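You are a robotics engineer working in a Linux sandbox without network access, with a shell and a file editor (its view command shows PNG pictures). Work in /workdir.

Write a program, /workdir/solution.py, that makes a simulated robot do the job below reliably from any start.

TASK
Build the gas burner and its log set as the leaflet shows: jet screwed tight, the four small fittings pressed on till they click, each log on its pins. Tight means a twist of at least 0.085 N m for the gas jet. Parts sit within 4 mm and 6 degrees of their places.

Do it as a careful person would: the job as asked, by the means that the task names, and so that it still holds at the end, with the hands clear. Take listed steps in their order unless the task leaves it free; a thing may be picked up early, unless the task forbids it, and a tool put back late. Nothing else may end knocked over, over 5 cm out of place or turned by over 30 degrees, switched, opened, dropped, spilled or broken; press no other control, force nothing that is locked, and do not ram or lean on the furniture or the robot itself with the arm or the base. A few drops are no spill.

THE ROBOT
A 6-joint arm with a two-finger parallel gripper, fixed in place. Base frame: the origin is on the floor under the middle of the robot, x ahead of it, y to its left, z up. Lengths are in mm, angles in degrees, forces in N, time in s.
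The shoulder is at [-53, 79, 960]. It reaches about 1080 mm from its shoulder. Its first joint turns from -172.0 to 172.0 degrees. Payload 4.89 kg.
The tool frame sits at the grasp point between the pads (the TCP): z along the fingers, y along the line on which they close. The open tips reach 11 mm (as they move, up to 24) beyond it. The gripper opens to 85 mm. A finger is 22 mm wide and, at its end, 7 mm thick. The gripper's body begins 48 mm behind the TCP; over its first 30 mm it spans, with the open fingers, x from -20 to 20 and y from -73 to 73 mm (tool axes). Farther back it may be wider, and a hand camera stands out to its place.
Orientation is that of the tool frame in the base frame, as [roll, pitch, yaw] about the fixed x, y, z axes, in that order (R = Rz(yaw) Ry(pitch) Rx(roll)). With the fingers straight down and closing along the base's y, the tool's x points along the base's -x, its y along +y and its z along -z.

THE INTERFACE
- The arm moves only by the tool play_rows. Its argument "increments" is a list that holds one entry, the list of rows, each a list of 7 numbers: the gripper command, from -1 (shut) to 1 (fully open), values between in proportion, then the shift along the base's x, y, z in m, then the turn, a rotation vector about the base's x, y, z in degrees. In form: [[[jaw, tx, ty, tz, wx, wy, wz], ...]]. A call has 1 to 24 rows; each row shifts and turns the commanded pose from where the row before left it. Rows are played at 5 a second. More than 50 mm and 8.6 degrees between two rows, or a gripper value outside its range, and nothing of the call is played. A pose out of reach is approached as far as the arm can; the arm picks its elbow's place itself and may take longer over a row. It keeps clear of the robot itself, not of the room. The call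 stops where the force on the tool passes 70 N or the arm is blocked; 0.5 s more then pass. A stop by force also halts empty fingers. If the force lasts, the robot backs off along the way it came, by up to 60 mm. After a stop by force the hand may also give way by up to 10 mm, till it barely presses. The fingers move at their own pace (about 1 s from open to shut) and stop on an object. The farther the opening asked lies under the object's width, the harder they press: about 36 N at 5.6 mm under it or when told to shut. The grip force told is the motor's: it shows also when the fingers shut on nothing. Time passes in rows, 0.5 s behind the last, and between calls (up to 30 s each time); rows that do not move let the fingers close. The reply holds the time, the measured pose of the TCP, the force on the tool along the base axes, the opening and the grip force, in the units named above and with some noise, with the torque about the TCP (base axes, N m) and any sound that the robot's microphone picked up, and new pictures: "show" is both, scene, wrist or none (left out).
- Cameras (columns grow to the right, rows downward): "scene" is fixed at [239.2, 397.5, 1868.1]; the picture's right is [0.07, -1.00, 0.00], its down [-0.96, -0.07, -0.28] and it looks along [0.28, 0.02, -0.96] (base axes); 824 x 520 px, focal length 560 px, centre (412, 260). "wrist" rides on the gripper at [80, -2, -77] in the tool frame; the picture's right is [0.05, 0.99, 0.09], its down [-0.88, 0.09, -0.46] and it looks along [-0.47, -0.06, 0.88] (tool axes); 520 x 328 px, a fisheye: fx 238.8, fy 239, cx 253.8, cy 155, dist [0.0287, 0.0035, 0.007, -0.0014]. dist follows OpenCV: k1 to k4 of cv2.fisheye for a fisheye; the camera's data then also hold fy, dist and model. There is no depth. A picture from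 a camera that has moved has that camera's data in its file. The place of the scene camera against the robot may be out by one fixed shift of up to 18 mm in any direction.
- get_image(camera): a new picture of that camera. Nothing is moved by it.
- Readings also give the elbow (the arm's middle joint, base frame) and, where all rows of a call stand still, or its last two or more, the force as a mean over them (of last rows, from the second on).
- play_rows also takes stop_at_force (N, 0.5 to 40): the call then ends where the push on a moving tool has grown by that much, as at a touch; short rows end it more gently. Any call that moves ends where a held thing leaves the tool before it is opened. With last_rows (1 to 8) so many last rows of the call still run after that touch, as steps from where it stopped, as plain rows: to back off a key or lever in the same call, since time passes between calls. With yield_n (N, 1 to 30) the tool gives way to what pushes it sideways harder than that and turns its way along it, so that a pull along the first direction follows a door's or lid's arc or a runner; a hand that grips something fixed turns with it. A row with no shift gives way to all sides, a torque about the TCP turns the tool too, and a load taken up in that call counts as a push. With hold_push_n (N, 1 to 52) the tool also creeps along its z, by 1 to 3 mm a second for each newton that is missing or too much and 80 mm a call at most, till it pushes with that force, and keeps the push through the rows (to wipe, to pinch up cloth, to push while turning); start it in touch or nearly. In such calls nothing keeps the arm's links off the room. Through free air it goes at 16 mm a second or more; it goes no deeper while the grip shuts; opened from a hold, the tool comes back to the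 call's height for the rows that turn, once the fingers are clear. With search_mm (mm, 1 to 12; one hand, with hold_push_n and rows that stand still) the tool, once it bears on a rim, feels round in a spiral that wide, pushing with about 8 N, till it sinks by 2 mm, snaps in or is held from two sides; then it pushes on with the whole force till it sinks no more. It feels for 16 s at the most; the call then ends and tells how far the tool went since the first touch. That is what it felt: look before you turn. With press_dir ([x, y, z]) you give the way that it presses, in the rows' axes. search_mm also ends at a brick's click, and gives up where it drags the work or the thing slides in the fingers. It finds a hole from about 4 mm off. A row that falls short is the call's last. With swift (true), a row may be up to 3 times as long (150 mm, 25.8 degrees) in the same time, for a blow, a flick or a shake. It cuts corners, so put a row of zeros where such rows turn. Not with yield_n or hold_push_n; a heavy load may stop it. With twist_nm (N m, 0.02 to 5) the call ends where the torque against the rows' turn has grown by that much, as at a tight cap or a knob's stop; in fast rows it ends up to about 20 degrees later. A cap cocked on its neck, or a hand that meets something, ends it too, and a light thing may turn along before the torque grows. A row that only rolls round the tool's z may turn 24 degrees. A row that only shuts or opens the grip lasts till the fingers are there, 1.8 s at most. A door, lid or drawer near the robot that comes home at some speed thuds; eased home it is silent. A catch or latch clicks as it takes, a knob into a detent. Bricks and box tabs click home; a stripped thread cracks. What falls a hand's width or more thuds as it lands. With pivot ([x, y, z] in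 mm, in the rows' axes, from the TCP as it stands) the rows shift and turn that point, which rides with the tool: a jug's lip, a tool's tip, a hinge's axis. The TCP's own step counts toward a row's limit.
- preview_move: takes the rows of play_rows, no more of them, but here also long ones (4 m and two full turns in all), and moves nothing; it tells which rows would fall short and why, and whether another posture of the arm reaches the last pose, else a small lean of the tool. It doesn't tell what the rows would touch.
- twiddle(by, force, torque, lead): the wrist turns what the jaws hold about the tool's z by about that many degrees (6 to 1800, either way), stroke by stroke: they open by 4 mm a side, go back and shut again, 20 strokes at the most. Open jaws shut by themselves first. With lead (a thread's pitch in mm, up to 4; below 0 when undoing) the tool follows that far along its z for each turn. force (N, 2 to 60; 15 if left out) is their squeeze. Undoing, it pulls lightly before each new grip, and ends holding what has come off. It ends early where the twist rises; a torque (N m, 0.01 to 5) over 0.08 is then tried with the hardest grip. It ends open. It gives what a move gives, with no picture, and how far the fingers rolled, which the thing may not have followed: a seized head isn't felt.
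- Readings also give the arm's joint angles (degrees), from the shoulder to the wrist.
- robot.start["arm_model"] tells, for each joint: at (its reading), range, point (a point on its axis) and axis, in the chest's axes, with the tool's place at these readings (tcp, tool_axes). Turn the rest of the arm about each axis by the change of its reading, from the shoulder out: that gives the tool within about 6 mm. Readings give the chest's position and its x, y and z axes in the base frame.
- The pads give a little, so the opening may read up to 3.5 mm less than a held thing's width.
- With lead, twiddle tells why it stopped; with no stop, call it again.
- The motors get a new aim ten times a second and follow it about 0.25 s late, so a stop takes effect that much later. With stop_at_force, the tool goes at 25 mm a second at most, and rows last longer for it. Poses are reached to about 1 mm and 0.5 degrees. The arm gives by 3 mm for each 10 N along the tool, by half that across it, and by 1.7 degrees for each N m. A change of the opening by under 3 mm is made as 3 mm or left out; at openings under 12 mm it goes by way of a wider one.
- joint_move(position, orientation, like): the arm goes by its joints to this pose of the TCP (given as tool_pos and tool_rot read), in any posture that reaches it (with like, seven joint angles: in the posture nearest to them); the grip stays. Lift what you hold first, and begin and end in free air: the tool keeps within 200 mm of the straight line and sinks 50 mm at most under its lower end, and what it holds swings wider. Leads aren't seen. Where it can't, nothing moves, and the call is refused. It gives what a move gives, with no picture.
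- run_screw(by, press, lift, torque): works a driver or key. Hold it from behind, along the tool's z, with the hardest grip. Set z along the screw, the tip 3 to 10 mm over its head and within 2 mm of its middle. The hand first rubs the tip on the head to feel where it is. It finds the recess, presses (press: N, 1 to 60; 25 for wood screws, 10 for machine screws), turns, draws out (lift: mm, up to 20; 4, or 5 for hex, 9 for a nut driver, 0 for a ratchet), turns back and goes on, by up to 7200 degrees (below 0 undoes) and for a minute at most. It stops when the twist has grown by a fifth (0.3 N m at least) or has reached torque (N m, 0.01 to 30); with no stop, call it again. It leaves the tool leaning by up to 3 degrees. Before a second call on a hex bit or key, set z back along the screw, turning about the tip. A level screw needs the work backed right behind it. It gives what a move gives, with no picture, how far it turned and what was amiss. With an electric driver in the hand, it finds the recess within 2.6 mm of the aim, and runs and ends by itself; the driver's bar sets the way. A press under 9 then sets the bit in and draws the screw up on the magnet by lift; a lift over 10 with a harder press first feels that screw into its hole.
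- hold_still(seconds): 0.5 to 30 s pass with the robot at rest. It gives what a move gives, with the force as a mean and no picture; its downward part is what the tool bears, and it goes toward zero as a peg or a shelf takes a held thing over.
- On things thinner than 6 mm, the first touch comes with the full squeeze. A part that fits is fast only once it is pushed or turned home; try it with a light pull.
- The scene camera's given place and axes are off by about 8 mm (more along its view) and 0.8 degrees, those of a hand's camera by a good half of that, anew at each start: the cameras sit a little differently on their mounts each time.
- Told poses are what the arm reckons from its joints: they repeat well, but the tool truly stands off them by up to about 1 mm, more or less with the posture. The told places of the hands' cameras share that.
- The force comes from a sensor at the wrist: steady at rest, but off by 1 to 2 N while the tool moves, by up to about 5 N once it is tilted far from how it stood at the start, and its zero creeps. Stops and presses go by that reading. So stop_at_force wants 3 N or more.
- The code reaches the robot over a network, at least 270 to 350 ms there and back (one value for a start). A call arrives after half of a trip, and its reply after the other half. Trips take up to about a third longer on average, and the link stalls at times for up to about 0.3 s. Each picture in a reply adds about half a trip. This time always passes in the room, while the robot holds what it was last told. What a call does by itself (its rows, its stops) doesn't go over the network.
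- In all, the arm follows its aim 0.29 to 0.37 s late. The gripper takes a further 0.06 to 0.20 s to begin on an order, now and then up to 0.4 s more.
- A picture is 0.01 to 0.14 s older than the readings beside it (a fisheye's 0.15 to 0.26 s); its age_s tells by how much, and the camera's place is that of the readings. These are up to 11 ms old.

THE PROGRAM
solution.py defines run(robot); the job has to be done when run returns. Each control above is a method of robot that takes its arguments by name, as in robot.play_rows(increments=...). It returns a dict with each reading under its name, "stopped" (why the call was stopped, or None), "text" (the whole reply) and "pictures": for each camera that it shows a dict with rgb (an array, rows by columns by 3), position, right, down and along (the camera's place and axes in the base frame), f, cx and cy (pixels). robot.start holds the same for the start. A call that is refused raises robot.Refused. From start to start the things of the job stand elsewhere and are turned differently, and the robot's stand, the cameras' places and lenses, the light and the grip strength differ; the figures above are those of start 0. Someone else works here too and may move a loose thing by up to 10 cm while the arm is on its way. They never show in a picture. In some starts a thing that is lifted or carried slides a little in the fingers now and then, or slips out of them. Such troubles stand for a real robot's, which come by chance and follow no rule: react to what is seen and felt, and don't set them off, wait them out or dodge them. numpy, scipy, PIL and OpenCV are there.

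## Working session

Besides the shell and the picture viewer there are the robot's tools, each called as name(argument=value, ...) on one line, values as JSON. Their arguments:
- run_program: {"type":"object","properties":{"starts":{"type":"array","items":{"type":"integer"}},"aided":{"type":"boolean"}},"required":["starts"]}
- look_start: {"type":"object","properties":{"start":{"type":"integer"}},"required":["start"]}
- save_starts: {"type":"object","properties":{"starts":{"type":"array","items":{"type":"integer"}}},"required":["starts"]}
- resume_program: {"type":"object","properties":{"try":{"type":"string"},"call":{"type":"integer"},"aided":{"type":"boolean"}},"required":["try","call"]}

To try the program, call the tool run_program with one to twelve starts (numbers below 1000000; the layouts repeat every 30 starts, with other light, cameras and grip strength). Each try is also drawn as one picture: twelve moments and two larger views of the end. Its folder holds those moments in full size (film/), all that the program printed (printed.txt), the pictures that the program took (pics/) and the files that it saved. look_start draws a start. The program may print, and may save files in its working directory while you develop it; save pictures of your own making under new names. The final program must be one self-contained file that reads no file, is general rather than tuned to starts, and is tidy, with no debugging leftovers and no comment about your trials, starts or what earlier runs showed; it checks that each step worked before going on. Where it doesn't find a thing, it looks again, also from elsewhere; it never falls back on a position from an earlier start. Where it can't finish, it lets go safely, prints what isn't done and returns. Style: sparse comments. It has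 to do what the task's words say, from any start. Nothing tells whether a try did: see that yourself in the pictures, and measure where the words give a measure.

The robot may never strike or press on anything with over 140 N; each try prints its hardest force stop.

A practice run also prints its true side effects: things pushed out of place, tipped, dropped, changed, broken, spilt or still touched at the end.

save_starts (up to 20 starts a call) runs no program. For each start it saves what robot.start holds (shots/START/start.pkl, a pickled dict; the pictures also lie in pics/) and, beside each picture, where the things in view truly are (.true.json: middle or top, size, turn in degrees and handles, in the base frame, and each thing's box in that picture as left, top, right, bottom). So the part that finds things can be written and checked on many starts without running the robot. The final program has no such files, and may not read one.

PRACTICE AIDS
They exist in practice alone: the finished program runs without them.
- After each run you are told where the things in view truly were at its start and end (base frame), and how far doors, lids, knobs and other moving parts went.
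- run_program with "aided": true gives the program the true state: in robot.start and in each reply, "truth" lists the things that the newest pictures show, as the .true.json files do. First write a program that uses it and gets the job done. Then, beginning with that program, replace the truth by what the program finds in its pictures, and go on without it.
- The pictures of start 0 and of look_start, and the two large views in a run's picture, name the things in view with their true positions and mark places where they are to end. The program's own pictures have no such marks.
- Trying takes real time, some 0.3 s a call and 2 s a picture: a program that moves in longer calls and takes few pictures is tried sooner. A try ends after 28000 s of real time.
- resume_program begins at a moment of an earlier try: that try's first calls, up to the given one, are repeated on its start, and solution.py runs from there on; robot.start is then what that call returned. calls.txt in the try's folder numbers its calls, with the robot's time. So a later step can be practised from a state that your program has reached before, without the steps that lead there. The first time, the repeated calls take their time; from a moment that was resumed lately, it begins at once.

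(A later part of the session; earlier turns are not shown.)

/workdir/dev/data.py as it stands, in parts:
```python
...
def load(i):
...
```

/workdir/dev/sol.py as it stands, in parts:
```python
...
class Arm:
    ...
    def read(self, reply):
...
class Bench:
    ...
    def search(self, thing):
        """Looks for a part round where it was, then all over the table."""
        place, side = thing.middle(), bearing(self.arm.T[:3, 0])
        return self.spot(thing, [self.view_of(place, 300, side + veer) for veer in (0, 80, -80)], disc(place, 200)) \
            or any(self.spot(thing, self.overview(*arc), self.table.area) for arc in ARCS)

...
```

```bash
cd /workdir && cat dev/src/07_bench.py dev/src/08_hands.py
```

```text
# ---------------------------------------------------------------- moving about and looking

SEARCH_ORDER = ['oak log', 'ash log', 'burner bar', 'grate bar', 'grate bar', 'birch log', 'birch log', 'charred log',
                'igniter button', 'flame sensor', 'pilot hood', 'spark electrode', 'gas jet']
SURE = 0.35
# Radius of each arc from which the table is surveyed, and the side to which the camera is turned on it.
ARCS = (620, -90), (480, -45), (700, -135)


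class Bench:
    """What the robot knows of the table, and how it moves over it."""

    def __init__(self, robot):
        self.robot, self.arm = robot, Arm(robot)
        self.things, self.mounted = [], []
        self.pan = self.table = self.palette = None
        self.load = self.held = None
        self.doubt = 0.47
        scene = View(robot.start['pictures']['scene']).T
        self.centre = scene[:3, 3] + scene[:3, 2] * (SHOULDER[2] - 220 - scene[2, 3]) / scene[2, 2]

    def room(self, *without):
        return Room(self.table, [t for t in self.things if t is not self.load and t not in without])

    def loose(self):
        return [t for t in self.things if t.name in HOLDS and t not in self.mounted]

    def scenery(self, *without):
        return [(t.shape, self.arm.T @ self.held if t is self.load else t.T) for t in self.things if t not in without]

    def gap(self, T):
        room = self.room()
        gap = room.hand_gap(T, self.arm.width)
        return min(gap, room.gap(self.load.shape.boxes, T @ self.held)) if self.load else gap

    def overhang(self, T):
        """How far the fingers and their load reach below the TCP."""
        points = corners(hand_boxes(round(self.arm.width))[:4], T)
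        if self.load:
            points = np.vstack([points, apply(T @ self.held, self.load.shape.points)])
        return T[2, 3] - points[:, 2].min()

    def route(self, goal):
        a, b = posture(self.arm.T), posture(goal)
        ends = [min(self.gap(T), 8) - 1.5 for T in (self.arm.T, goal)]
        if norm(goal[:3, 3] - self.arm.T[:3, 3]) < 70 and abs(a - b)[3:].max() < 25:
            path = between(self.arm.T, goal, 15, 4)
            if all(self.gap(T) > min(ends) for T in path):
                return path
        for height, radius in sorted(itertools.product((90, 120, 155, 200, 250, 310), (999, 600, 480, 380)),
                                     key=lambda v: v[0] - v[1] / 3):
            over = [np.r_[q[:2], max(q[2], self.table.height + height + self.overhang(T)), q[3:]]
                    for q, T in ((a, self.arm.T), (b, goal))]
            inner = [np.r_[q[0], min(q[1], radius), q[2:]] for q in over]
            legs = [sweep(p, q) for p, q in zip([a, over[0], *inner, over[1]], [over[0], *inner, over[1], b])]
            needs = ends[0], ends[0], 18, ends[1], ends[1]
            if all(self.gap(T) > needs[k] for k in (2, 1, 3, 0, 4) for T in legs[k]):
                return sum(legs, [])
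        raise Trouble('no free way for the arm')

    def go(self, goal):
        arm = self.arm
        for _ in range(2):
            stop = arm.follow(self.route(goal))
            if stop:
                break
            if norm(arm.T[:3, 3] - goal[:3, 3]) < 6:
                return
            note('short', arm.T[:3, 3] - goal[:3, 3], posture(goal))  #DBG
        raise Trouble(f'the arm stopped on its way ({stop})')

    def view_of(self, target, distance, side=None, pitch=20):
        """Takes a picture of a point from the nearest free pose to the one asked."""
        side = bearing(self.arm.T[:3, 0]) if side is None else side
        changes = itertools.product(range(-165, 181, 15), range(-60, 21, 10), (0, 30, 60, 110))
        for veer, lean, more in sorted(changes, key=lambda c: abs(c[0]) / 3 + abs(c[1]) + c[2] / 2):
            T = self.arm.aimed(target, distance + more, hand_axes(side + veer, pitch + lean))
            if reachable(T) and T[2, 3] - self.overhang(T) > self.table.height + 45 and self.gap(T) > 22:
                self.go(T)
                return self.arm.look()
        raise Trouble('no free place to look from')

    def overview(self, radius, side):
        """Pictures from along an arc high over the table."""
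        turns = np.clip(bearing(self.centre - SHOULDER) + np.arange(-60, 49, 18), -91, 125)
        views = []
        for b in turns if bearing(self.arm.T[:3, 3] - SHOULDER) < turns[3] else turns[::-1]:
            T = pose(SHOULDER + radius * heading(b) + 80 * UP, hand_axes(b + side))
            if not self.table:
                self.arm.follow(sweep(posture(self.arm.T), posture(T)))
            elif self.gap(T) > 15:
                self.go(T)
            views.append(self.arm.look())
        return views

    def survey(self):
        """Finds the pan, the camera's error, the table and the parts."""
        views = []
        for arc in ARCS:
            views += self.overview(*arc)
            T, mount, agree = find_pan([v.again(self.arm.mount) for v in views], self.centre)
            if agree > 0.5:
                break
        else:
            raise Trouble('the burner pan is not to be seen')
        self.set_out(T, mount, views)
        inward = bearing(SHOULDER - self.pan.middle())
        for x, y, distance, side, pitch in ((-70, -20, 215, -120, 25), (70, -20, 215, -60, -5), (0, 0, 280, -20, 25),
                                            (-60, -40, 235, 20, -15), (80, -30, 215, 70, 25), (0, -20, 235, 130, 5)):
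            views.append(self.view_of(apply(T, (x, y, DECK)), distance, inward + side, pitch))
        for reaches in (9, 7, 5, 4, 3, 2), (2, 1.5, 1.5):
            T, mount, agree = calibrate(T, views, mount, (), reaches)
        note('pan', T[:3, 3], agree, 'mount', mount[:3, 3], turn_vector(mount[:3, :3]))  #DBG
        self.set_out(T, mount, views)
        arcs = list(ARCS[1:])
        for name in SEARCH_ORDER:
            while not self.discover(name, views, SURE) and arcs:
                views += self.overview(*arcs.pop())
        self.discover('wooden rest', views, 0)

    def set_out(self, T, mount, views):
        self.pan, self.arm.mount = Thing('burner pan', T), mount
        self.palette = Palette(T, [v.again(mount) for v in views])
        self.table = Table(T, views, self.palette)
        self.things = [self.pan, find_leaflet(self.pan, views, self.palette, self.table)]

    def discover(self, name, views, least):
        thing, worth = find(name, views, self.palette, self.table.height, self.table.area, self.things)
        note(name, worth, thing and off(thing))  #DBG
        if worth > least:
            self.things.append(thing)
        return worth > least

    def seek(self, thing, name, views, area):
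        """The likeliest part of that name on the table or else on the pan, and its worth."""
        known = [t for t in self.things[1:] if t is not thing and t.name != 'wooden rest']
        ways, floor = range(len(LIES.get(name, [0]))), self.table.height
        found = find(name, views, self.palette, floor, area, known + [self.pan], ways)
        rim = cv2.convexHull(np.float32(apply(self.pan.T, self.pan.shape.points)[:, :2]))
        size, deck = cv2.intersectConvexConvex(np.float32(area), rim)
        if found[1] > SURE or size < 100:
            return found
        return find(name, views, self.palette, floor + DECK, deck[:, 0], known + [Thing('studs', self.pan.T)], ways, 'pan')

    def spot(self, thing, views, area):
        """Looks for a loose part in the pictures; tells whether it is there."""
        keep(self, f'spot{self.things.index(thing)}')  #DBG
        found, worth = self.seek(thing, thing.name, views, area)
        note('spot', thing.name, worth, found and off(found))  #DBG
        if worth > SURE:
            thing.T = found.T
        draw(views[0], [(thing.shape, thing.T)], 'spot')  #DBG
        return worth > SURE

    def mistaken(self, thing, views):
        """Tells whether a small part looks more like another one, and if so swaps the two."""
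        rivals = [t for t in self.loose() if t.name in LIES and thing.name in LIES]
        best = max(rivals, key=lambda t: self.seek(thing, t.name, views, disc(thing.middle(), 15))[1], default=thing)
        thing.T, best.T = best.T, thing.T
        if best is not thing: note('TROUBLE', 'mistaken', thing.name, best.name)  #DBG
        return best is not thing

    def search(self, thing):
        """Looks for a part round where it was, then all over the table."""
        place, side = thing.middle(), bearing(self.arm.T[:3, 0])
        return self.spot(thing, [self.view_of(place, 300, side + veer) for veer in (0, 80, -80)], disc(place, 200)) \
            or any(self.spot(thing, self.overview(*arc), self.table.area) for arc in ARCS)

    def close_views(self, thing):
        """Pictures of a part from close by, a long one lying across the first."""
        side = bearing(self.arm.T[:3, 0])
        if thing.name not in LIES:
            side += wrap(bearing(thing.T[:3, 1]) - side, 180)
        views = [self.view_of(thing.middle(), 160 + 0.4 * thing.shape.radius, side)]
        if thing.name == 'burner bar':
            side = bearing(self.arm.T[:3, 0])
            views += [self.view_of(apply(thing.T, (x, 0, 10)), 190, side + x, -5) for x in (-90, 90)]
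        return views

    def locate(self, thing):
        """Finds a loose part from close by, wherever it has got to."""
        for _ in range(5):
            place, views = thing.middle(), self.close_views(thing)
            if self.spot(thing, views, disc(place, 40)):
                if norm(thing.middle() - place) < 25 and not self.mistaken(thing, views):
                    return
            elif not self.search(thing):
                break
        raise Trouble(f'the {thing.name} is not to be seen')

    def assembly(self):
        """The pan and what is mounted on it, as one shape."""
        return Shape(*[Solid(s.tone, apply(inverse(self.pan.T) @ t.T, s.points), s.trust)
                       for t in [self.pan] + self.mounted for s in t.shape.solids])

    def move_pan(self, T):
        change = T @ inverse(self.pan.T)
        for thing in [self.pan] + self.mounted:
            thing.T = change @ thing.T

    def register(self, view):
        """Fits the pan and what is on it to a fresh picture."""
        T, agree = fit_pose(self.assembly(), self.pan.T, [view], (2, 2, 0.6, 0.02, 0.02, 0.6),
                            self.scenery(self.pan, *self.mounted), reaches=(4, 3, 2, 1.5))
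        note('register', T[:3, 3] - self.pan.T[:3, 3], turn_vector(T[:3, :3] @ self.pan.T[:3, :3].T), agree)  #DBG
        if agree < self.doubt:
            if not self.search_pan():
                self.doubt = agree - 0.1
            raise Trouble('the burner pan had to be found anew')
        self.move_pan(T)

    def search_pan(self):
        """Finds the pan from high up; tells whether it has moved."""
        views, others = self.overview(*ARCS[0]), self.scenery(self.pan, *self.mounted)
        shape, best = self.assembly(), (self.pan.T, 0.5)
        for T in patches('burner pan', views, self.palette, self.table, others):
            T = T @ pose(R=rz(180 * (T[:3, 0] @ self.pan.T[:3, 0] < 0)))
            best = max(best, fit_pose(shape, T, views, (20, 20, 0.1, 0.02, 0.02, 5), others,
                                      reaches=(9, 7, 5, 4, 3, 2, 1.5)), key=lambda b: b[1])
        note('pan found', best[0][:3, 3] - self.pan.T[:3, 3], best[1])  #DBG
        moved = norm(best[0][:3, 3] - self.pan.T[:3, 3]) > 3
        self.move_pan(best[0])
        return moved


# ---------------------------------------------------------------- handling

# A part's place in the pan's frame, and how far above it the part is clear of its pins.
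Place = namedtuple('Place', 'name x y z yaw entry')
PLACES = [
    Place('gas jet', -122, SPINE, 22.2, None, 8),
    Place('burner bar', 0, SPINE, 34, 0, 12),
    *[Place(name, x, STUD_ROW, 20.2, None, 10) for name, x in STUDS.items()],
    *[Place('grate bar', x, SPINE, DECK, 90, 14) for x in (-80, 80)],
    Place('ash log', 0, SPINE - 45, 71, 0, 22.5),
    Place('oak log', 0, SPINE + 45, 71, 0, 22.5),
    Place('birch log', -79, SPINE, 105.2, 115, 15),
    Place('birch log', 79, SPINE, 105.2, 65, 15),
    Place('charred log', 0, SPINE, 105.2, 90, 15),
]
HANDY = 6, 9
PADS = np.array([0, 0, 16])
# Shifts and turns, in the tool's axes, by which a part may have slid between the pads.
SLIDES = [(0, 0, 3.5, 0, 0, 0), (0, 0, 7, 0, 0, 0), (0, 0, 0, 0, 4, 0), (0, 0, 0, 0, -4, 0)]
WIDE_SLIDES = [(x, 0, z, 0, tip, 0) for tip in (0, 6, -6, 12, -12) for x in range(-8, 9, 4) for z in (-4, 0, 5, 10)]


def squared(held):
    """The pose in the hand of a part whose flat sides have laid themselves against the pads."""
    return pose(PADS, swing(held[:3, 1] * np.sign(held[1, 1]), (0, 1, 0))) @ pose(-PADS) @ held


class Hands(Bench):
    def grip(self, thing, grasp):
        """Takes hold of a part if it is still where it was seen."""
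        arm, held, before = self.arm, inverse(grasp.T) @ thing.T, thing.middle()
        arm.jaws(grasp.opening)
        self.go(backed(grasp.T, 35))
        view = arm.look()
        agree = settle(thing, [view], self.scenery(thing), 2, shifts=() if thing.name in LIES else (-3.5, 3.5))
        note('last look', agree, thing.middle() - before, off(thing))  #DBG
        draw(view, [(thing.shape, thing.T)], 'last')  #DBG
        if agree < 0.4 or norm(thing.middle() - before) > 5:
            return False
        T = shifted(grasp.T, thing.middle() - before)
        arm.trim(backed(T, 35))
        if not arm.slide(T[:3, 3] - arm.T[:3, 3], 5, 7):
            arm.trim(T)
            held = shifted(held, (T[:3, 3] - arm.T[:3, 3]) @ T[:3, :3] * (1, 0, 1))
            arm.jaws(0)
            note('gripped', arm.width, arm.force, arm.T[:3, 3] - T[:3, 3])  #DBG
            if -5 < arm.width - HOLDS[thing.name].width < 3:
                flat = thing.name in ('grate bar', 'burner bar')
                self.load, self.held, arm.holding = thing, squared(held) if flat else held, arm.width
                arm.slide(25 * UP, 8)
                note('lifted', arm.width, arm.force, arm.torque)  #DBG
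                return True
            arm.jaws(grasp.opening)
        arm.line(backed(T, 40))
        return False

    def release(self, margin=5):
        """Opens the fingers a little and draws the hand back."""
        arm, thing = self.arm, self.load
        thing.T, arm.holding, self.load = arm.T @ self.held, 0, None
        arm.jaws(max(arm.width, HOLDS[thing.name].width) + 2 * margin)
        arm.line(backed(arm.T, 40), 10)

    def put(self, T):
        """Sets the held part down on the table."""
        arm = self.arm
        self.go(shifted(T, 30 * UP) @ inverse(self.held))
        self.measure(arm.look())
        arm.trim(shifted(T, 25 * UP) @ inverse(self.held))
        arm.slide(-19 * UP, 4, 4) or arm.slide(-8 * UP, 1.5, 3)
        note('put', (arm.T @ self.held)[2, 3] - T[2, 3], arm.force)  #DBG
        self.release()

    def recover(self):
        """Frees the hand after a step that went wrong."""
        arm, thing = self.arm, self.load
        arm.play([np.zeros(6)] * 5)
        if thing and arm.width > 2:
            arm.slide(30 * UP, 4, 25)
            self.put(thing.T)
        elif thing:
            fall = apply(arm.T @ self.held, thing.shape.middle) - thing.middle()
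            thing.T, self.load = shifted(thing.T, fall * (1, 1, 0)), None
        arm.line(raised(arm.T, 50))

    def free_spots(self, thing, shun):
        """Places on the table with room round them, the best first."""
        chart = Chart(self.table.area, 10, 20)
        free = np.uint8(chart.within)
        inset = cv2.distanceTransform(free, cv2.DIST_L2, 5) * chart.step
        for other in self.room(thing).things:
            outline = cv2.convexHull(np.int32((apply(other.T, other.shape.points)[:, :2] - chart.xy[0, 0]) / chart.step))
            cv2.fillConvexPoly(free, outline, 0)
        free[~chart.within] = 1
        space = cv2.distanceTransform(free, cv2.DIST_L2, 5) * chart.step
        strain = np.maximum(abs(norm(chart.xy - SHOULDER[:2], axis=2) - 650) - 130, 0)
        score = 50 + np.minimum(space, 100) + 0.5 * np.minimum(inset, 120) - 0.5 * strain \
            - 0.03 * norm(chart.xy - thing.middle()[:2], axis=2)
        for point in shun:
            score -= np.maximum(220 - norm(chart.xy - point[:2], axis=2), 0)
        score[(inset < 50) | (space < 35)] = 0
        return [np.r_[chart.xy[at], self.table.height] for at, worth in chart.peaks(score, 25, 55) if worth > 0]

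    def ways(self, thing):
        """The grasps that suit the mounting of a part."""
        options = grasps(thing, self.table.height)
        if thing.name == 'gas jet':
            return [g for g in options if g.T[2, 2] < -0.999]
        if thing.name == 'burner bar':
            tab = apply(thing.T, (122, 0, 12))
            return [g for g in options if 55 < apply(inverse(g.T), tab)[0] < 88]
        return options

    def stages(self, thing, shun):
        """Poses on the table from which the part can well be taken to its place."""
        R = ry(90) if thing.T[2, 2] < -0.8 else thing.T[:3, :3] if thing.name in STUDS else np.eye(3)
        place, lie = self.place_for(thing), resting(thing.name, R)
        options = self.ways(Thing(thing.name, shifted(lie, self.table.height * UP)))
        room, found, settings = self.room(thing), [], {}
        for spot, yaw in itertools.product(self.free_spots(thing, shun), range(0, 360, 30)):
            move = pose(spot, rz(yaw)) @ pose(-self.table.height * UP)
            there = Thing(thing.name, pose(spot, rz(yaw)) @ lie)
            if self.table.inset(there) > 20 \
                    and all(room.gap(thing.shape.boxes, shifted(there.T, h * UP), False) > 12 for h in (0, 25, 50)):
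                onward = plan(Room(self.table, room.things + [there]), there, self.seats(place),
                              [g._replace(T=move @ g.T) for g in options], HANDY[thing.name in LIES], settings)
                found += [there.T] * bool(onward)
            if len(found) > 7:
                break
        return found

    def fetch(self, thing, shun=()):
        """Moves a part to where it is easier to take, or first what is in the way."""
        stages, options = self.stages(thing, shun), grasps(thing, self.table.height, (0, 10, -10))
        others = [t for t in self.loose() if t is not thing and not shun]
        far = norm((thing.middle() - SHOULDER)[:2]) > 750
        if found := plan(self.room(), thing, stages, options):
            note('fetch', thing.name, len(stages), found.cost, posture(found.grasp.T).round(), found.seat[:3, 3])  #DBG
            if self.grip(thing, found.grasp):
                self.put(found.seat)
        elif found := plan(self.room(*others), thing, stages, options):
            self.make_way(others, [found.grasp.T, backed(found.grasp.T, 40)], found.grasp.opening)
        elif far and (stroke := raking(self.room(thing), thing)):
            self.rake(thing, *stroke)
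        elif far and (stroke := raking(self.room(thing, *others), thing)):
            self.make_way(others, [stroke[0], shifted(*stroke)], 0)
        else:
            raise Trouble(f'the {thing.name} cannot be reached')

    def make_way(self, things, poses, opening):
        thing = max(things, key=lambda t: tightness(Room(self.table, [t]), poses, opening))
        note('TROUBLE', 'in the way', thing.name)  #DBG
        self.locate(thing)
        self.fetch(thing, [poses[0][:3, 3], *linkage(posture(poses[0]))[1]])

    def rake(self, thing, T, pull):
        """Draws a part that lies too far out nearer with the shut fingers."""
        arm = self.arm
        note('rake', thing.name, posture(T).round(), pull)  #DBG
        arm.jaws(0)
        self.go(backed(T, 40))
        arm.trim(backed(T, 40))
        arm.slide(T[:3, 3] - arm.T[:3, 3], 4, 4)
        arm.slide(pull, 4, 20)
        note('raked', arm.force, arm.T[:3, 3] - T[:3, 3])  #DBG
        arm.line(shifted(backed(arm.T, 15), 25 * UP), 10)
        thing.T = shifted(thing.T, pull * (1 if thing.name in LIES else 0.5))

    def place_for(self, thing):
        return [p for p in PLACES if p.name == thing.name][sum(t.name == thing.name for t in self.mounted)]

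    def measure(self, view, widely=True):
        """Fits the held part, which may have slid or tipped between the pads, to a picture."""
        tool, thing = self.arm.T, self.load
        keep(self, 'measure')  #DBG

        def fit(starts):
            return fit_pose(thing.shape, tool @ self.held, [view], (0.5, 0.6, 1, 0.7, 1, 1), self.scenery(thing),
                            tool[:3, :3], (5, 4, 3, 2, 1.5), apply(tool, PADS), starts)

        T, agree = fit(SLIDES[:2] if thing.name in LIES else SLIDES)
        wide = None  #DBG
        if widely and agree < 0.5 and (wide := fit(WIDE_SLIDES))[1] > max(0.5, agree + 0.15):
            T, agree = wide
        held = inverse(tool) @ T  #DBG
        note('measure', 100 if wide else 4, apply(held, thing.shape.middle) - apply(self.held, thing.shape.middle), turn_vector(held[:3, :3] @ self.held[:3, :3].T), agree, off(Thing(thing.name, T)))  #DBG
        if agree > (0.35 if widely else 0.5):
            self.held = inverse(tool) @ T
        return agree > 0.35

    def seats(self, place):
        yaws = range(0, 360, 15) if place.yaw is None else [place.yaw + a for a in (0, 180)]
        loose = pose(4 * UP if place.name in STUDS else (0, 0, 0))
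        return [self.pan.T @ loose @ pose(place[1:4], rz(a)) for a in yaws[:1 if place.name == 'burner bar' else None]]

    def nearest_seat(self, place):
        """The seat that asks the least turn of the held part."""
        R = (self.arm.T @ self.held)[:3, :3]
        if place.yaw is None:
            return pose(apply(self.pan.T, place[1:4]), swing(R[:, 2], UP) @ R)
        return max(self.seats(place), key=lambda seat: seat[:3, 0] @ R[:, 0])

    def align(self, place, clear):
        """Brings the held part over its pins by sight, that far clear of them."""
        arm, high = self.arm, clear > 20
        for _ in range(3):
            view = arm.look()
            self.register(view)
            seen = self.measure(view, high)
            draw(view, [(self.load.shape, arm.T @ self.held), (self.assembly(), self.pan.T)], 'align')  #DBG
            if high and not seen:
                raise Trouble('the part does not sit in the fingers as it should')
            goal = shifted(self.nearest_seat(place), (place.entry + clear) * UP) @ inverse(self.held)
            far = norm(goal[:3, 3] - arm.T[:3, 3])
            arm.trim(goal)
            note('aligned', far, arm.T[:3, 3] - goal[:3, 3], turn_vector(arm.T[:3, :3] @ goal[:3, :3].T))  #DBG
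            if far < 1.5:
                break

    def height(self, place):
        """How far the held part is above its seat."""
        return (self.arm.T @ self.held)[2, 3] - self.pan.T[2, 3] - place.z
```

```bash
cd /workdir && cat dev/src/09_job.py; cat dev/dbg.py dev/build.sh dev/sum.sh dev/ed.py
```

```text
# ---------------------------------------------------------------- the job

# The fingers' opening, and the height on a fitting at which their tips bear when they press it on.
PRESS = {'pilot hood': (0, 36), 'spark electrode': (5, 28.6), 'flame sensor': (0, 44), 'igniter button': (0, 21.2)}


class Job(Hands):
    done = 0

    def take(self, place):
        """Gets a part into the hand in a way that suits its place; returns the seat to make for."""
        if not any(t.name == place.name for t in self.loose()) \
                and not any(self.discover(place.name, self.overview(*arc), SURE / 2) for arc in ARCS):
            raise Trouble(f'the {place.name} is not to be seen')
        thing = min((t for t in self.loose() if t.name == place.name), key=lambda t: norm(t.middle() - self.pan.middle()))
        for _ in range(6):
            self.locate(thing)
            found = plan(self.room(), thing, self.seats(place), self.ways(thing), HANDY[thing.name in LIES] + 2)
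            if not found:
                self.fetch(thing)
                continue
            note('plan', thing.name, found.cost, posture(found.grasp.T).round(), posture(found.seat @ inverse(thing.T) @ found.grasp.T).round())  #DBG
            if self.grip(thing, found.grasp):
                return found.seat
        raise Trouble(f'the {thing.name} could not be taken')

    def ease(self, place):
        """Lowers the held part, giving way to the pins' chamfers; tells whether it went on."""
        arm, still = self.arm, [np.zeros(6)] * 2
        arm.play(still)
        force, torque = arm.force, arm.torque
        if not arm.slide(-(self.height(place) + 4.5) * UP, 1.5, 4):
            return False
        for _ in range(16):
            push, wrench = arm.force - force, (arm.torque - torque)[2]
            note('ease', self.height(place), push, arm.torque - torque)  #DBG
            if self.height(place) < (5 if place.name == 'gas jet' else 2):
                break
            aside = np.round(unit(push[:2])) * (norm(push[:2]) > max(1.2, 0.35 * push[2]))
            veer = 0.5 * np.sign(wrench) * (place.yaw is not None and abs(wrench) > 0.1)
            step = np.r_[aside, -1.5 * (push[2] < 5), 0, 0, veer]
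            if not step.any():
                break
            arm.play([step] + still)
        arm.slide(max(0, (arm.force - force)[2] / 2.5 - 0.5) * UP, 3)
        return (1 if place.name == 'gas jet' else -3) < self.height(place) < max(5.5, place.entry - 7)

    def lower(self, place):
        """Feels the held part onto its pins."""
        arm = self.arm
        for k in range(9):
            if k % 3 < 2:
                self.align(place, 3)
            miss = 1.8 * heading(137 * k) * (k > 1)
            note('try', k, miss)  #DBG
            arm.trim(shifted(self.nearest_seat(place), miss + (place.entry + 3) * UP) @ inverse(self.held))
            if self.ease(place):
                return
            arm.slide((place.entry + 3 - self.height(place)) * UP, 3)
        raise Trouble(f'the {place.name} does not go onto its place')

    def screw(self):
        """Runs the jet down its thread, then turns on till the wrist feels it stand fast."""
        arm = self.arm
        arm.holding = 0
        for _ in range(6):
            if not arm.read(self.robot.twiddle(by=1500, force=15, torque=0.12, lead=1)):
                continue
            slack = arm.torque[2]
            arm.jaws(0)
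            if arm.width < 15:
                break
            for _ in range(25):
                arm.play([(0, 0, 0, 0, 0, -1), np.zeros(6), np.zeros(6)])
                note('twist', arm.torque[2] - slack)  #DBG
                if arm.torque[2] - slack > 0.2:
                    print(f'gas jet: tightened with {arm.torque[2] - slack:.2f} N m')
                    return
        self.release()
        raise Trouble('it does not come tight')

    def clicked(self):
        return self.arm.heard.rfind('snap') > self.arm.heard.rfind('pop')

    def press(self, thing):
        """Presses a fitting down with the fingertips till it clicks."""
        arm, (opening, height) = self.arm, PRESS[thing.name]
        top = apply(thing.T, (0, 0, height))
        arm.jaws(opening)
        side, room = bearing(arm.T[:3, 0]), self.room(thing)
        poses = [pose(top + tip_reach(opening) * UP, hand_axes(side + a)) for a in range(-180, 180, 15)]
        T = min(poses, key=lambda T: tightness(room, [T], opening) + angle_between(T[:3, 0], heading(side)) / 90)
        self.go(shifted(T, 25 * UP))
        arm.trim(shifted(T, 15 * UP))
        arm.slide(-19 * UP, 2, 5)
        note('touched', arm.T[:3, 3] - T[:3, 3], arm.force)  #DBG
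        for _ in range(10):
            if self.clicked() or arm.force[2] > 52:
                break
            arm.play([(0, 0, -1.5, 0, 0, 0)] * 2 + [np.zeros(6)])
            note('pressing', arm.T[:3, 3] - T[:3, 3], arm.force)  #DBG
        for _ in range(5):
            if arm.force[2] > 6:
                arm.play([(0, 0, (arm.force[2] - 3) / 3, 0, 0, 0), np.zeros(6)])
        arm.jaws(16)
        arm.slide(25 * UP, 6)

    def mount(self, place):
        """Takes the part, puts it on its place and lets go."""
        arm = self.arm
        seat = self.take(place)
        thing, arm.heard = self.load, ''
        self.go(shifted(seat, (place.entry + 28) * UP) @ inverse(self.held))
        self.align(place, 28)
        arm.trim(shifted(self.nearest_seat(place), (place.entry + 3) * UP) @ inverse(self.held))
        snapshot(self)  #DBG
        self.lower(place)
        if place.name == 'gas jet':
            self.screw()
        seat = self.nearest_seat(place)
        self.release()
        thing.T = seat
        self.mounted.append(thing)

    def in_place(self, thing):
        """Tells whether a slanting look from some side shows the part where it belongs."""
        side = bearing(self.arm.T[:3, 0])
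        for veer in (0, 60, 120, 200, 280):
            view = self.view_of(thing.middle(), 175 + 0.5 * thing.shape.radius, side + veer, -10)
            self.register(view)
            keep(self, f'check{self.things.index(thing)}')  #DBG
            turns = [(0, 0, 0, 0, 0, a) for a in (15, 30, 45) if thing.name == 'gas jet']
            T, agree = fit_pose(thing.shape, thing.T, [view], (1, 1, 1, 1, 1, 1), self.scenery(thing), starts=turns)
            miss = apply(T, thing.shape.middle) - thing.middle()
            note('check', thing.name, miss, turn_vector(thing.T[:3, :3].T @ T[:3, :3]), agree, off(thing))  #DBG
            draw(view, [(thing.shape, T)], 'check')  #DBG
            if agree > (0.45 if thing.name in ('grate bar', 'ash log') else 0.6) and norm(miss) < 3.5:
                return True
        return False

    def build(self, place):
        """Does one step of the leaflet, anew if it goes wrong."""
        for attempt in range(6):
            try:
                if attempt:
                    self.recover()
                if len(self.mounted) == self.done:
                    self.mount(place)
                    if place.name in PRESS:
                        self.press(self.mounted[-1])
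                elif place.name in PRESS and not self.clicked():
                    self.press(self.mounted[-1])
                if not self.in_place(self.mounted[-1]):
                    self.mounted.pop()
                    raise Trouble('it is not on its place')
                if place.name in PRESS and not self.clicked():
                    raise Trouble('it has not clicked')
                self.done += 1
                snapshot(self)  #DBG
                return
            except (Trouble, self.robot.Refused) as trouble:
                print(f'{place.name}: {trouble}')
                note('TROUBLE', place.name, trouble)  #DBG
        raise Trouble(f'the {place.name} could not be mounted')

    def stand_clear(self):
        """Sets down what is still in the hand and lifts the hand away."""
        arm = self.arm
        if self.load:
            with suppress(Trouble):
                self.recover()
        arm.holding = 0
        if self.load:
            arm.slide((self.table.height - arm.T[2, 3]) * UP, 4, 5)
            self.release()
        arm.line(raised(arm.T, max(0, SHOULDER[2] + 60 - arm.T[2, 3])))


def run(robot):
    robot = Spy(robot)  #DBG
    job = Job(robot)
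    try:
        job.survey()
        snapshot(job)  #DBG
        for place in PLACES:
            job.build(place)
        print('The burner and its log set are built.')
    except (Trouble, robot.Refused) as trouble:
        print(f'Stopped: {trouble}. Not done:', ', '.join(place.name for place in PLACES[job.done:]))
    job.stand_clear()
    judge(job)  #DBG
    snapshot(job)  #DBG


# ---------------------------------------------------------------- development only
import pickle, base64, time, zlib
np.set_printoptions(precision=2, suppress=True, linewidth=200)
DBG = dict(truth={}, calls=0, t=0, n=0, log=[], t0=time.process_time())


def note(*a):
    print(f"[{DBG['calls']} {DBG['t']:.0f}s cpu{time.process_time() - DBG['t0']:.0f}]", *[f'{x:.2f}' if isinstance(x, (float, np.floating)) else x for x in a], file=open('notes.txt', 'a') if 'robot' in DBG else None, flush=True)


def off(thing):
    ts = DBG['truth'].get(thing.name)
    if not ts:
        return str(thing.middle().round(1))
    t = min(ts, key=lambda t: norm(thing.middle() - t['centre']))
    return f"off {(thing.middle() - t['centre']).round(1)} yaw {t['yaw']} tilt {t['tilt']}"


class Spy:
    def __init__(self, robot):
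        self._r, self.Refused, self.start = robot, robot.Refused, robot.start
        self._eat(robot.start)
        DBG['robot'] = 1

    def _eat(self, r):
        fresh = {}
        for t in r.get('truth', []):
            if 'centre' in t:
                fresh.setdefault(t['name'], []).append(t)
        for n, ts in fresh.items():
            old = [o for o in DBG['truth'].get(n, []) if n in ('birch log', 'grate bar') and all(norm(np.array(o['centre']) - t['centre']) > 20 for t in ts)]
            DBG['truth'][n] = ts + old[:1]
        DBG['t'] = r.get('time_s', DBG['t'])

    def __getattr__(self, name):
        def call(**k):
            r = getattr(self._r, name)(**k)
            DBG['calls'] += 1
            self._eat(r)
            if r.get('pictures', {}).get('wrist'): DBG['picture'] = r['pictures']['wrist']
            extra = {x: r[x] for x in r if not x.startswith('stopped in') and x not in ('stopped', 'text', 'time_s', 'tool_pos', 'tool_rot', 'ft_force', 'ft_torque', 'width', 'gripper_force', 'joint angles', 'elbow', 'pictures', 'truth', 'chest position', 'chest axes', 'mean force', "joints allow a turn about the tool's z of")}
            if name != 'get_image' and (r.get('stopped') or extra or name != 'play_rows'):
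                note('   >', name, (r.get('stopped') or '')[:150].replace('the force on the tool changed by as much as was asked; the commanded pose now lies on the row', 'TOUCH').split("'s line")[0], extra, r['ft_force'], r['width'])
            DBG['log'].append((DBG['calls'], name, k, {x: r[x] for x in r if x != 'pictures'}))
            return r
        return call


def draw(view, items, name, fx=2, crop=None):
    im = cv2.resize(view.rgb[:, :, ::-1], None, fx=fx, fy=fx, interpolation=cv2.INTER_CUBIC)
    for k, (shape, T) in enumerate(items):
        _, uv, _, _ = outline(view, shape, T, [i for j, i in enumerate(items) if j != k])
        for u in (uv + 0.5) * fx - 0.5:
            cv2.circle(im, (int(round(u[0] * 4)), int(round(u[1] * 4))), 2, ((0, 0, 255), (0, 255, 0), (255, 0, 255))[min(k, 2)], -1, cv2.LINE_AA, 2)
    cv2.imwrite(f"d{DBG['calls']:04d}_{name.replace(' ', '_')}.jpg", im, [cv2.IMWRITE_JPEG_QUALITY, 92])


def keep(job, tag):
    if 'picture' not in DBG: return
    pickle.dump(dict(state(job), picture=DBG['picture']), open(f"k{DBG['calls']:04d}_{tag}.pkl", 'wb'))


def snapshot(job, tag=''):
    pickle.dump(state(job), open(f"s{DBG['calls']:04d}.pkl", 'wb'))
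    pickle.dump(DBG['log'], open('log.pkl', 'wb'))
    note('snapshot', tag)


def state(job):
    ix = lambda t: None if t is None else job.things.index(t)
    return dict(things=[(t.name, t.T) for t in job.things], mounted=[ix(t) for t in job.mounted], load=ix(job.load), held=job.held,
             mount=job.arm.mount, opening=job.arm.opening, camera=job.arm.camera, table=job.table.__dict__, palette=job.palette.__dict__, calls=DBG['calls'],
             truth=DBG['truth'], tool=job.arm.T, width=job.arm.width, scene={k: v for k, v in job.robot.start['pictures']['scene'].items() if k != 'rgb'})


def ortho(T):
    if T is None: return None
    U, _, V = np.linalg.svd(T[:3, :3])
    return pose(T[:3, 3], U @ V)


def restore(job, s):
    job.things = [Thing(n, ortho(T)) for n, T in s['things']]
    job.pan, job.mounted = job.things[0], [job.things[i] for i in s['mounted']]
    job.load, job.held = None if s['load'] is None else job.things[s['load']], ortho(s['held'])
    job.arm.mount, job.arm.opening, job.arm.camera = s['mount'], s['opening'], s['camera']
    job.table, job.palette = Table.__new__(Table), Palette.__new__(Palette)
    job.table.__dict__, job.palette.__dict__ = s['table'], s['palette']
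    job.robot.start.setdefault('pictures', {})['scene'] = dict(s['scene'], rgb=np.zeros((8, 8, 3), np.uint8))
    DBG['calls'], DBG['truth'] = DBG['calls'] + s['calls'] + s.get('skew', 0), s['truth']


def judge(job):
    if not DBG['truth']: return
    job.arm.look()
    tr = DBG['truth']; p = tr['burner pan'][0]
    P = pose(np.array(p['centre']) - 25 * UP, rz(p['yaw'])); bad = []; worst = 0
    for pl in PLACES:
        want = apply(P @ pose(pl[1:4], rz(pl.yaw or 0)), SHAPES[pl.name].middle)
        t = min(tr[pl.name], key=lambda t: norm(want - t['centre']))
        d = norm(want - t['centre']); a = 0 if pl.yaw is None else abs(wrap(t['yaw'] + 90 * (pl.name == 'grate bar') - p['yaw'] - pl.yaw, 360 if pl.name == 'burner bar' else 180))
        worst = max(worst, d)
        if d > 2.5 or a > 3 or t['tilt'] > 3: bad.append((pl.name, round(d, 1), a, t['tilt']))
    note('TROUBLE' if bad else 'JUDGE', bad or 'ok', worst)
#!/bin/bash
# usage: build.sh [tail.py [state.pkl]] ; build.sh final
cd /workdir
if [ "$1" = final ]; then cat dev/src/*.py | grep -v '#DBG$' > solution.py; exit; fi
cat dev/src/*.py dev/dbg.py > dev/sol.py
cp dev/sol.py solution.py
if [ -n "$2" ]; then python3 -c "import base64,zlib;print('STATE = pickle.loads(zlib.decompress(base64.b64decode(%r)))'%base64.b64encode(zlib.compress(open('$2','rb').read())))" >> solution.py; else echo "STATE = None" >> solution.py; fi
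[ -n "$1" ] && cat $1 >> solution.py
python3 -m py_compile solution.py
#!/bin/bash
# short summary of runs: sum.sh 029
cd /workdir
for d in $(ls -dv runs/$1_start*); do echo -n "== ${d#runs/}"; python3 - $d <<'P'
import sys,re
o=''; ease=0
for l in open(sys.argv[1]+'/notes.txt'):
    m=re.match(r'\[(\d+) \S+ \S+\] +(.*)',l)
    if not m: continue
    c,t=m.groups(); w=t.split()
    if 'TOUCH' in t: pass
    if t.startswith('try'): ease+=1
    if t.startswith('check'):
        a=re.findall(r'\] (\d\.\d\d) ',t)[0]; o+=f" {w[1][:2]}"+(a[1:] if float(a)<(0.55 if w[1] in('grate','ash') else 0.72) else '')+(f"x{ease}" if ease>1 else ''); ease=0
    elif t.startswith('JUDGE'): o+=' '+t
    elif t.startswith('TROUBLE'): o+=f"\n   [{c} {t[8:110]}]"
    elif t.startswith('fetch'): o+=' f'
    elif t.startswith('rake '): o+=f' RAKE@{c}'
    elif t.startswith('spot'):
        a=float(re.findall(r' (\d(?:\.\d\d)?) ',t)[0])
        if a<0.55: o+=f' (spot@{c} {a})'
    elif t.startswith('last look'):
        if float(w[2])<0.55: o+=f' (last@{c} {w[2]})'
    elif t.startswith('measure'):
        a=float(re.findall(r'\] (\d\.\d\d) ',t)[0])
        if a<0.52 or int(w[1])>10: o+=f' (meas@{c} {a})'
    elif t.startswith('register'):
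        if float(w[-1])<0.65: o+=f' (reg@{c} {w[-1]})'
    elif t.startswith('short'): o+=f' (short@{c})'
    elif t.startswith('>') and 'TOUCH' not in t and 'twiddle' not in t and "'snap'" not in t: o+=f' <{c} {t[12:70]}>'
print(o)
P
done
def sub(f,a,b):
    import glob
    f=glob.glob(f'/workdir/dev/src/{f}*')[0] if not f.startswith('dev') else f
    s=open(f).read(); assert s.count(a)==1,(f,a,s.count(a)); open(f,'w').write(s.replace(a,b))
def method(f,name,new):
    """replace a def (method or function) by new text"""
    import glob,re
    f=glob.glob(f'/workdir/dev/src/{f}*')[0]
    L=open(f).read().split('\n')
    ix=[i for i,l in enumerate(L) if re.match(r'\s*def %s\('%name,l)]; assert len(ix)==1,(name,ix)
    i=ix[0]; ind=len(L[i])-len(L[i].lstrip()); j=i+1
    while j<len(L) and (not L[j].strip() or len(L[j])-len(L[j].lstrip())>ind): j+=1
    while not L[j-1].strip(): j-=1
    open(f,'w').write('\n'.join(L[:i]+(new.strip('\n').split('\n') if new.strip() else [])+L[j+(0 if new.strip() else 1):]))
```

```bash
cd /workdir && dev/sum.sh 036; ls runs/036_start62 | head -30; grep -n -A25 '^\[33[3-9]' runs/036_start62/notes.txt | cut -c1-220 | head -70
```

```text
== 036_start52 ga bu pi sp f fl (reg@256 0.64) (reg@263 0.61) ig gr gr as oa bi bi ch JUDGE ok 0.97
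== 036_start54 f ga f bu pi sp f fl ig gr gr (spot@392 0.48) as oa RAKE@447 bi bi ch JUDGE ok 1.79
== 036_start61 f <60 stopped in row 11: the held thing left the tool; the comma>
   [60 gas jet the part slipped out of the fingers] (last@67 0.49) RAKE@74
   [81 in the way oak log] f
   [100 in the way burner bar] f f (last@147 0.54) (meas@156 0.49)
   [251 gas jet the gas jet does not go onto its place] (meas@255 0.5) f gax10 bu f pi sp f
   [556 flame sensor the flame sensor does not go onto its place] flx10 ig gr gr as oa RAKE@781 bix2 bi ch JUDGE ok 1.47
== 036_start62 ga bu pi sp f fl ig <299 stopped in row 4: the held thing left the tool; the comman>
   [299 grate bar the part slipped out of the fingers] gr.52 <337 stopped in row 4: the held thing left the tool; the comman>
   [337 grate bar the part slipped out of the fingers] (spot@341 0.16) (spot@348 0.19) (spot@362 0.09) (spot@376 0.0) (spot@390 0.06)
   [390 grate bar the grate bar is not to be seen] (spot@395 0.15) (spot@402 0.21) (spot@416 0.09) (spot@430 0.0) (spot@444 0.09)
   [444 grate bar the grate bar is not to be seen] (spot@449 0.15) (spot@456 0.15) (spot@470 0.09) (spot@484 0.0) (spot@498 0.07)
   [498 grate bar the grate bar is not to be seen] (spot@503 0.15) (spot@510 0.2) (spot@524 0.09) (spot@538 0.0) (spot@552 0.06)
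   [552 grate bar the grate bar is not to be seen] (spot@557 0.15) (spot@564 0.16) (spot@578 0.08) (spot@592 0.0) (spot@606 0.06)
   [606 grate bar the grate bar is not to be seen]
   [608 [('grate bar', np.float64(159.0), 0.0, 0), ('ash log', np.float64(369.1), 88.0, 0), ('oak log', np.flo]
== 036_start63 ga bu pi sp f fl ig <287 stopped in row 4: the held thing left the tool; the comman>
   [287 grate bar the part slipped out of the fingers] gr gr as oa bi bi ch
   [475 [('charred log', np.float64(437.9), 5.0, 0)] 437.93]
== 036_start65 ga bu pi sp f fl ig gr gr as oa bi bi ch JUDGE ok 2.26
== 036_start66 ga f bu f pi sp fl igx2 gr gr as <393 stopped in row 4: the held thing left the tool; the comman>
   [393 oak log the part slipped out of the fingers] (meas@397 0.52) oa bi (last@456 0.04) (spot@458 0.08) bi ch JUDGE ok 1.46
== 036_start67 ga bu f pi sp fl (spot@247 0.2) ig gr gr as oa bi bi ch JUDGE ok 1.94
== 036_start68 ga f bu f pi f spx7 f fl ig gr gr as oa bi bi ch JUDGE ok 2.20
== 036_start69 ga bu
   [97 in the way grate bar] f pi (last@163 0.00) (spot@165 0.23) f sp f fl ig gr gr as oa (reg@484 0.64) bi bi ch JUDGE ok 1.98
== 036_start71 ga f bu f pi sp.61 f fl ig (meas@331 0.44) gr.48 gr as oa bi bi ch JUDGE ok 1.76
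== 036_start88 ga f bu f <140 stopped in row 5: the held thing left the tool; the comman>
   [140 pilot hood the part slipped out of the fingers] (spot@144 0.0) pi f sp f fl ig gr gr as oa f bi bi ch JUDGE ok 1.79
calls.txt
d0031_spot.jpg
d0035_last.jpg
d0043_align.jpg
d0047_align.jpg
d0067_check.jpg
d0074_spot.jpg
d0077_last.jpg
d0086_align.jpg
d0093_align.jpg
d0101_check.jpg
d0103_spot.jpg
d0107_last.jpg
d0116_align.jpg
d0118_align.jpg
d0121_align.jpg
d0138_check.jpg
d0140_spot.jpg
d0143_last.jpg
d0149_align.jpg
d0151_align.jpg
d0153_align.jpg
d0171_check.jpg
d0173_spot.jpg
d0177_last.jpg
d0194_spot.jpg
d0197_last.jpg
d0206_align.jpg
d0210_align.jpg
d0217_align.jpg
213:[335 765s cpu42] gripped 17.90 [0.5 0.4 0.4] [-0.41 -0.03  0.26]
214:[336 767s cpu42] lifted 17.90 [ 0.1  0.5 -3.9] [-0.05  0.03  0.03]
215:[337 769s cpu42]    > play_rows stopped in row 4: the held thing left the tool; the commanded pose is now the measured one {} [0.2, 0.1, 0.1] 0.00
216:[337 769s cpu42] TROUBLE grate bar the part slipped out of the fingers
217-[341 777s cpu42] spot grate bar 0.16 off [ 7.2  0.5 27.7] yaw 5.0 tilt 98
218-[348 793s cpu44] spot grate bar 0.19 off [ 8.7  0.7 27.7] yaw 5.0 tilt 98
219-[362 823s cpu46] spot grate bar 0.09 off [-40.8 -75.1  -0.3] yaw 48.0 tilt 0
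220-[376 851s cpu48] spot grate bar 0 None
221-[390 880s cpu50] spot grate bar 0.06 off [-39.4 -74.4  -0.3] yaw 48.0 tilt 0
222-[390 880s cpu50] TROUBLE grate bar the grate bar is not to be seen
223-[395 896s cpu51] spot grate bar 0.15 off [  2.9 -18.3  27.7] yaw 5.0 tilt 98
224-[402 912s cpu53] spot grate bar 0.21 off [ 8.8  0.6 27.7] yaw 5.0 tilt 98
225-[416 942s cpu55] spot grate bar 0.09 off [-39.9 -74.   -0.3] yaw 48.0 tilt 0
226-[430 970s cpu57] spot grate bar 0 None
227-[444 999s cpu59] spot grate bar 0.09 off [-38.  -72.2  -0.3] yaw 48.0 tilt 0
228-[444 999s cpu59] TROUBLE grate bar the grate bar is not to be seen
229-[449 1015s cpu60] spot grate bar 0.15 off [  3.2 -21.8  27.7] yaw 5.0 tilt 98
230-[456 1031s cpu62] spot grate bar 0.15 off [  9.8 -13.9  27.7] yaw 5.0 tilt 98
231-[470 1060s cpu64] spot grate bar 0.09 off [-39.6 -73.5  -0.3] yaw 48.0 tilt 0
232-[484 1089s cpu66] spot grate bar 0 None
233-[498 1118s cpu68] spot grate bar 0.07 off [-35.2 -69.5  -0.3] yaw 48.0 tilt 0
234-[498 1118s cpu68] TROUBLE grate bar the grate bar is not to be seen
235-[503 1134s cpu69] spot grate bar 0.15 off [  3.  -17.7  27.7] yaw 5.0 tilt 98
236-[510 1150s cpu71] spot grate bar 0.20 off [ 8.5  4.  27.7] yaw 5.0 tilt 98
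237-[524 1180s cpu73] spot grate bar 0.09 off [-42.2 -76.8  -0.3] yaw 48.0 tilt 0
238-[538 1208s cpu74] spot grate bar 0 None
239-[552 1237s cpu76] spot grate bar 0.06 off [-39.8 -74.5  -0.3] yaw 48.0 tilt 0
240-[552 1237s cpu76] TROUBLE grate bar the grate bar is not to be seen
241-[557 1252s cpu77] spot grate bar 0.15 off [  3.1 -18.4  27.7] yaw 5.0 tilt 98
```

View /workdir/runs/036_start62/film.png

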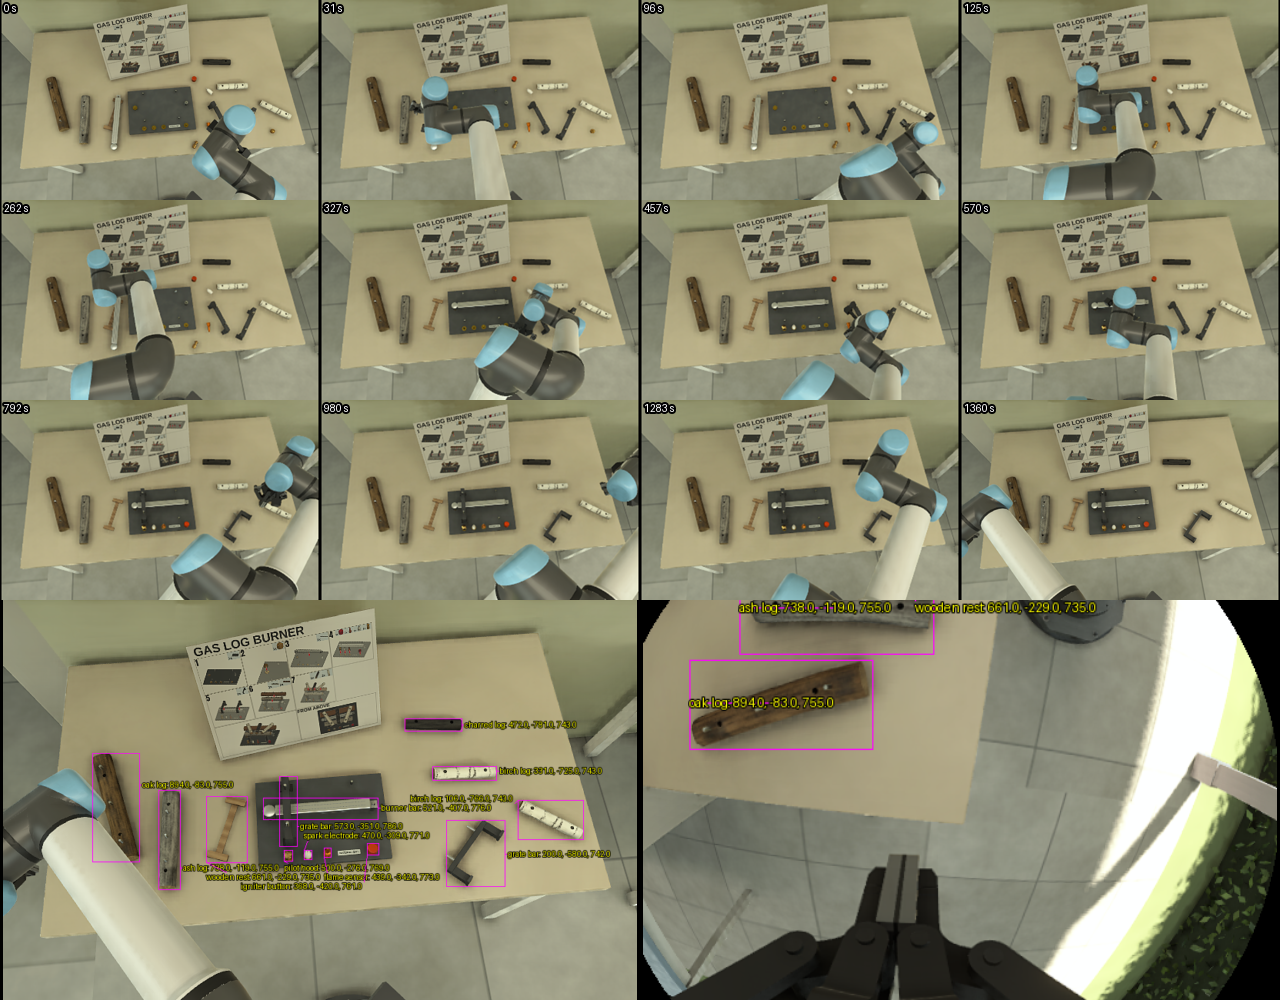

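```bash
cd /workdir && cat > dev/slips.py <<'P'
import glob,pickle,re,sys,numpy as np
n=0
for d in sorted(glob.glob('runs/0[2-9]*_start*')):
    try: log=pickle.load(open(d+'/log.pkl','rb')); notes=open(d+'/notes.txt').read()
    except Exception: continue
    n+=1
    g=None
    for i,(c,name,k,r) in enumerate(log):
        if name=='play_rows' and k['increments'][0][0][0]==-1 and i and log[i-1][3].get('width',0)>r['width']+3 and r['width']>10: g=r
        if 'left the tool' in str(r.get('stopped')):
            m=re.search(r'\[%d .*TROUBLE (\w+ \w+)'%c,notes)
            print(d[5:],c,m and m.group(1),r['stopped'][:18],'dp',(np.array(r['tool_pos'])-g['tool_pos']).round(),'dt',round(r['time_s']-g['time_s'],1),r.get('heard'))
print(n)
P
python3 dev/slips.py
```

```text
031_start7 99 pilot hood stopped in row 5:  dp [ 5.  3. 90.] dt 3.4 None
031_start7 325 ash log stopped in row 4:  dp [ 3. 20. 94.] dt 3.3 None
031_start7 363 oak log stopped in row 4:  dp [0. 0. 0.] dt 0.0 None
031_start9 508 charred log stopped in row 4:  dp [-0.  0. 26.] dt 2.0 None
033_start15 299 grate bar stopped in row 4:  dp [-0.  0. 25.] dt 1.8 None
033_start17 464 charred log stopped in row 5:  dp [ -0.   0. 155.] dt 3.4 None
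035_start50 104 burner bar stopped in row 5:  dp [-15.  13. 115.] dt 3.6 None
035_start50 419 grate bar stopped in row 4:  dp [ 0. -0. 25.] dt 1.7 None
035_start58 453 birch log stopped in row 4:  dp [-0.  0. 25.] dt 2.1 None
036_start61 60 gas jet stopped in row 11: dp [190. -29.  90.] dt 4.9 None
036_start62 299 grate bar stopped in row 4:  dp [20.  7. 90.] dt 3.4 None
036_start62 337 grate bar stopped in row 4:  dp [24.  5. 90.] dt 3.4 None
036_start63 287 grate bar stopped in row 4:  dp [-0.  0. 25.] dt 1.9 None
036_start66 393 oak log stopped in row 4:  dp [0. 0. 0.] dt 0.0 None
036_start88 140 pilot hood stopped in row 5:  dp [ 14. -10.  90.] dt 3.5 None
49
```

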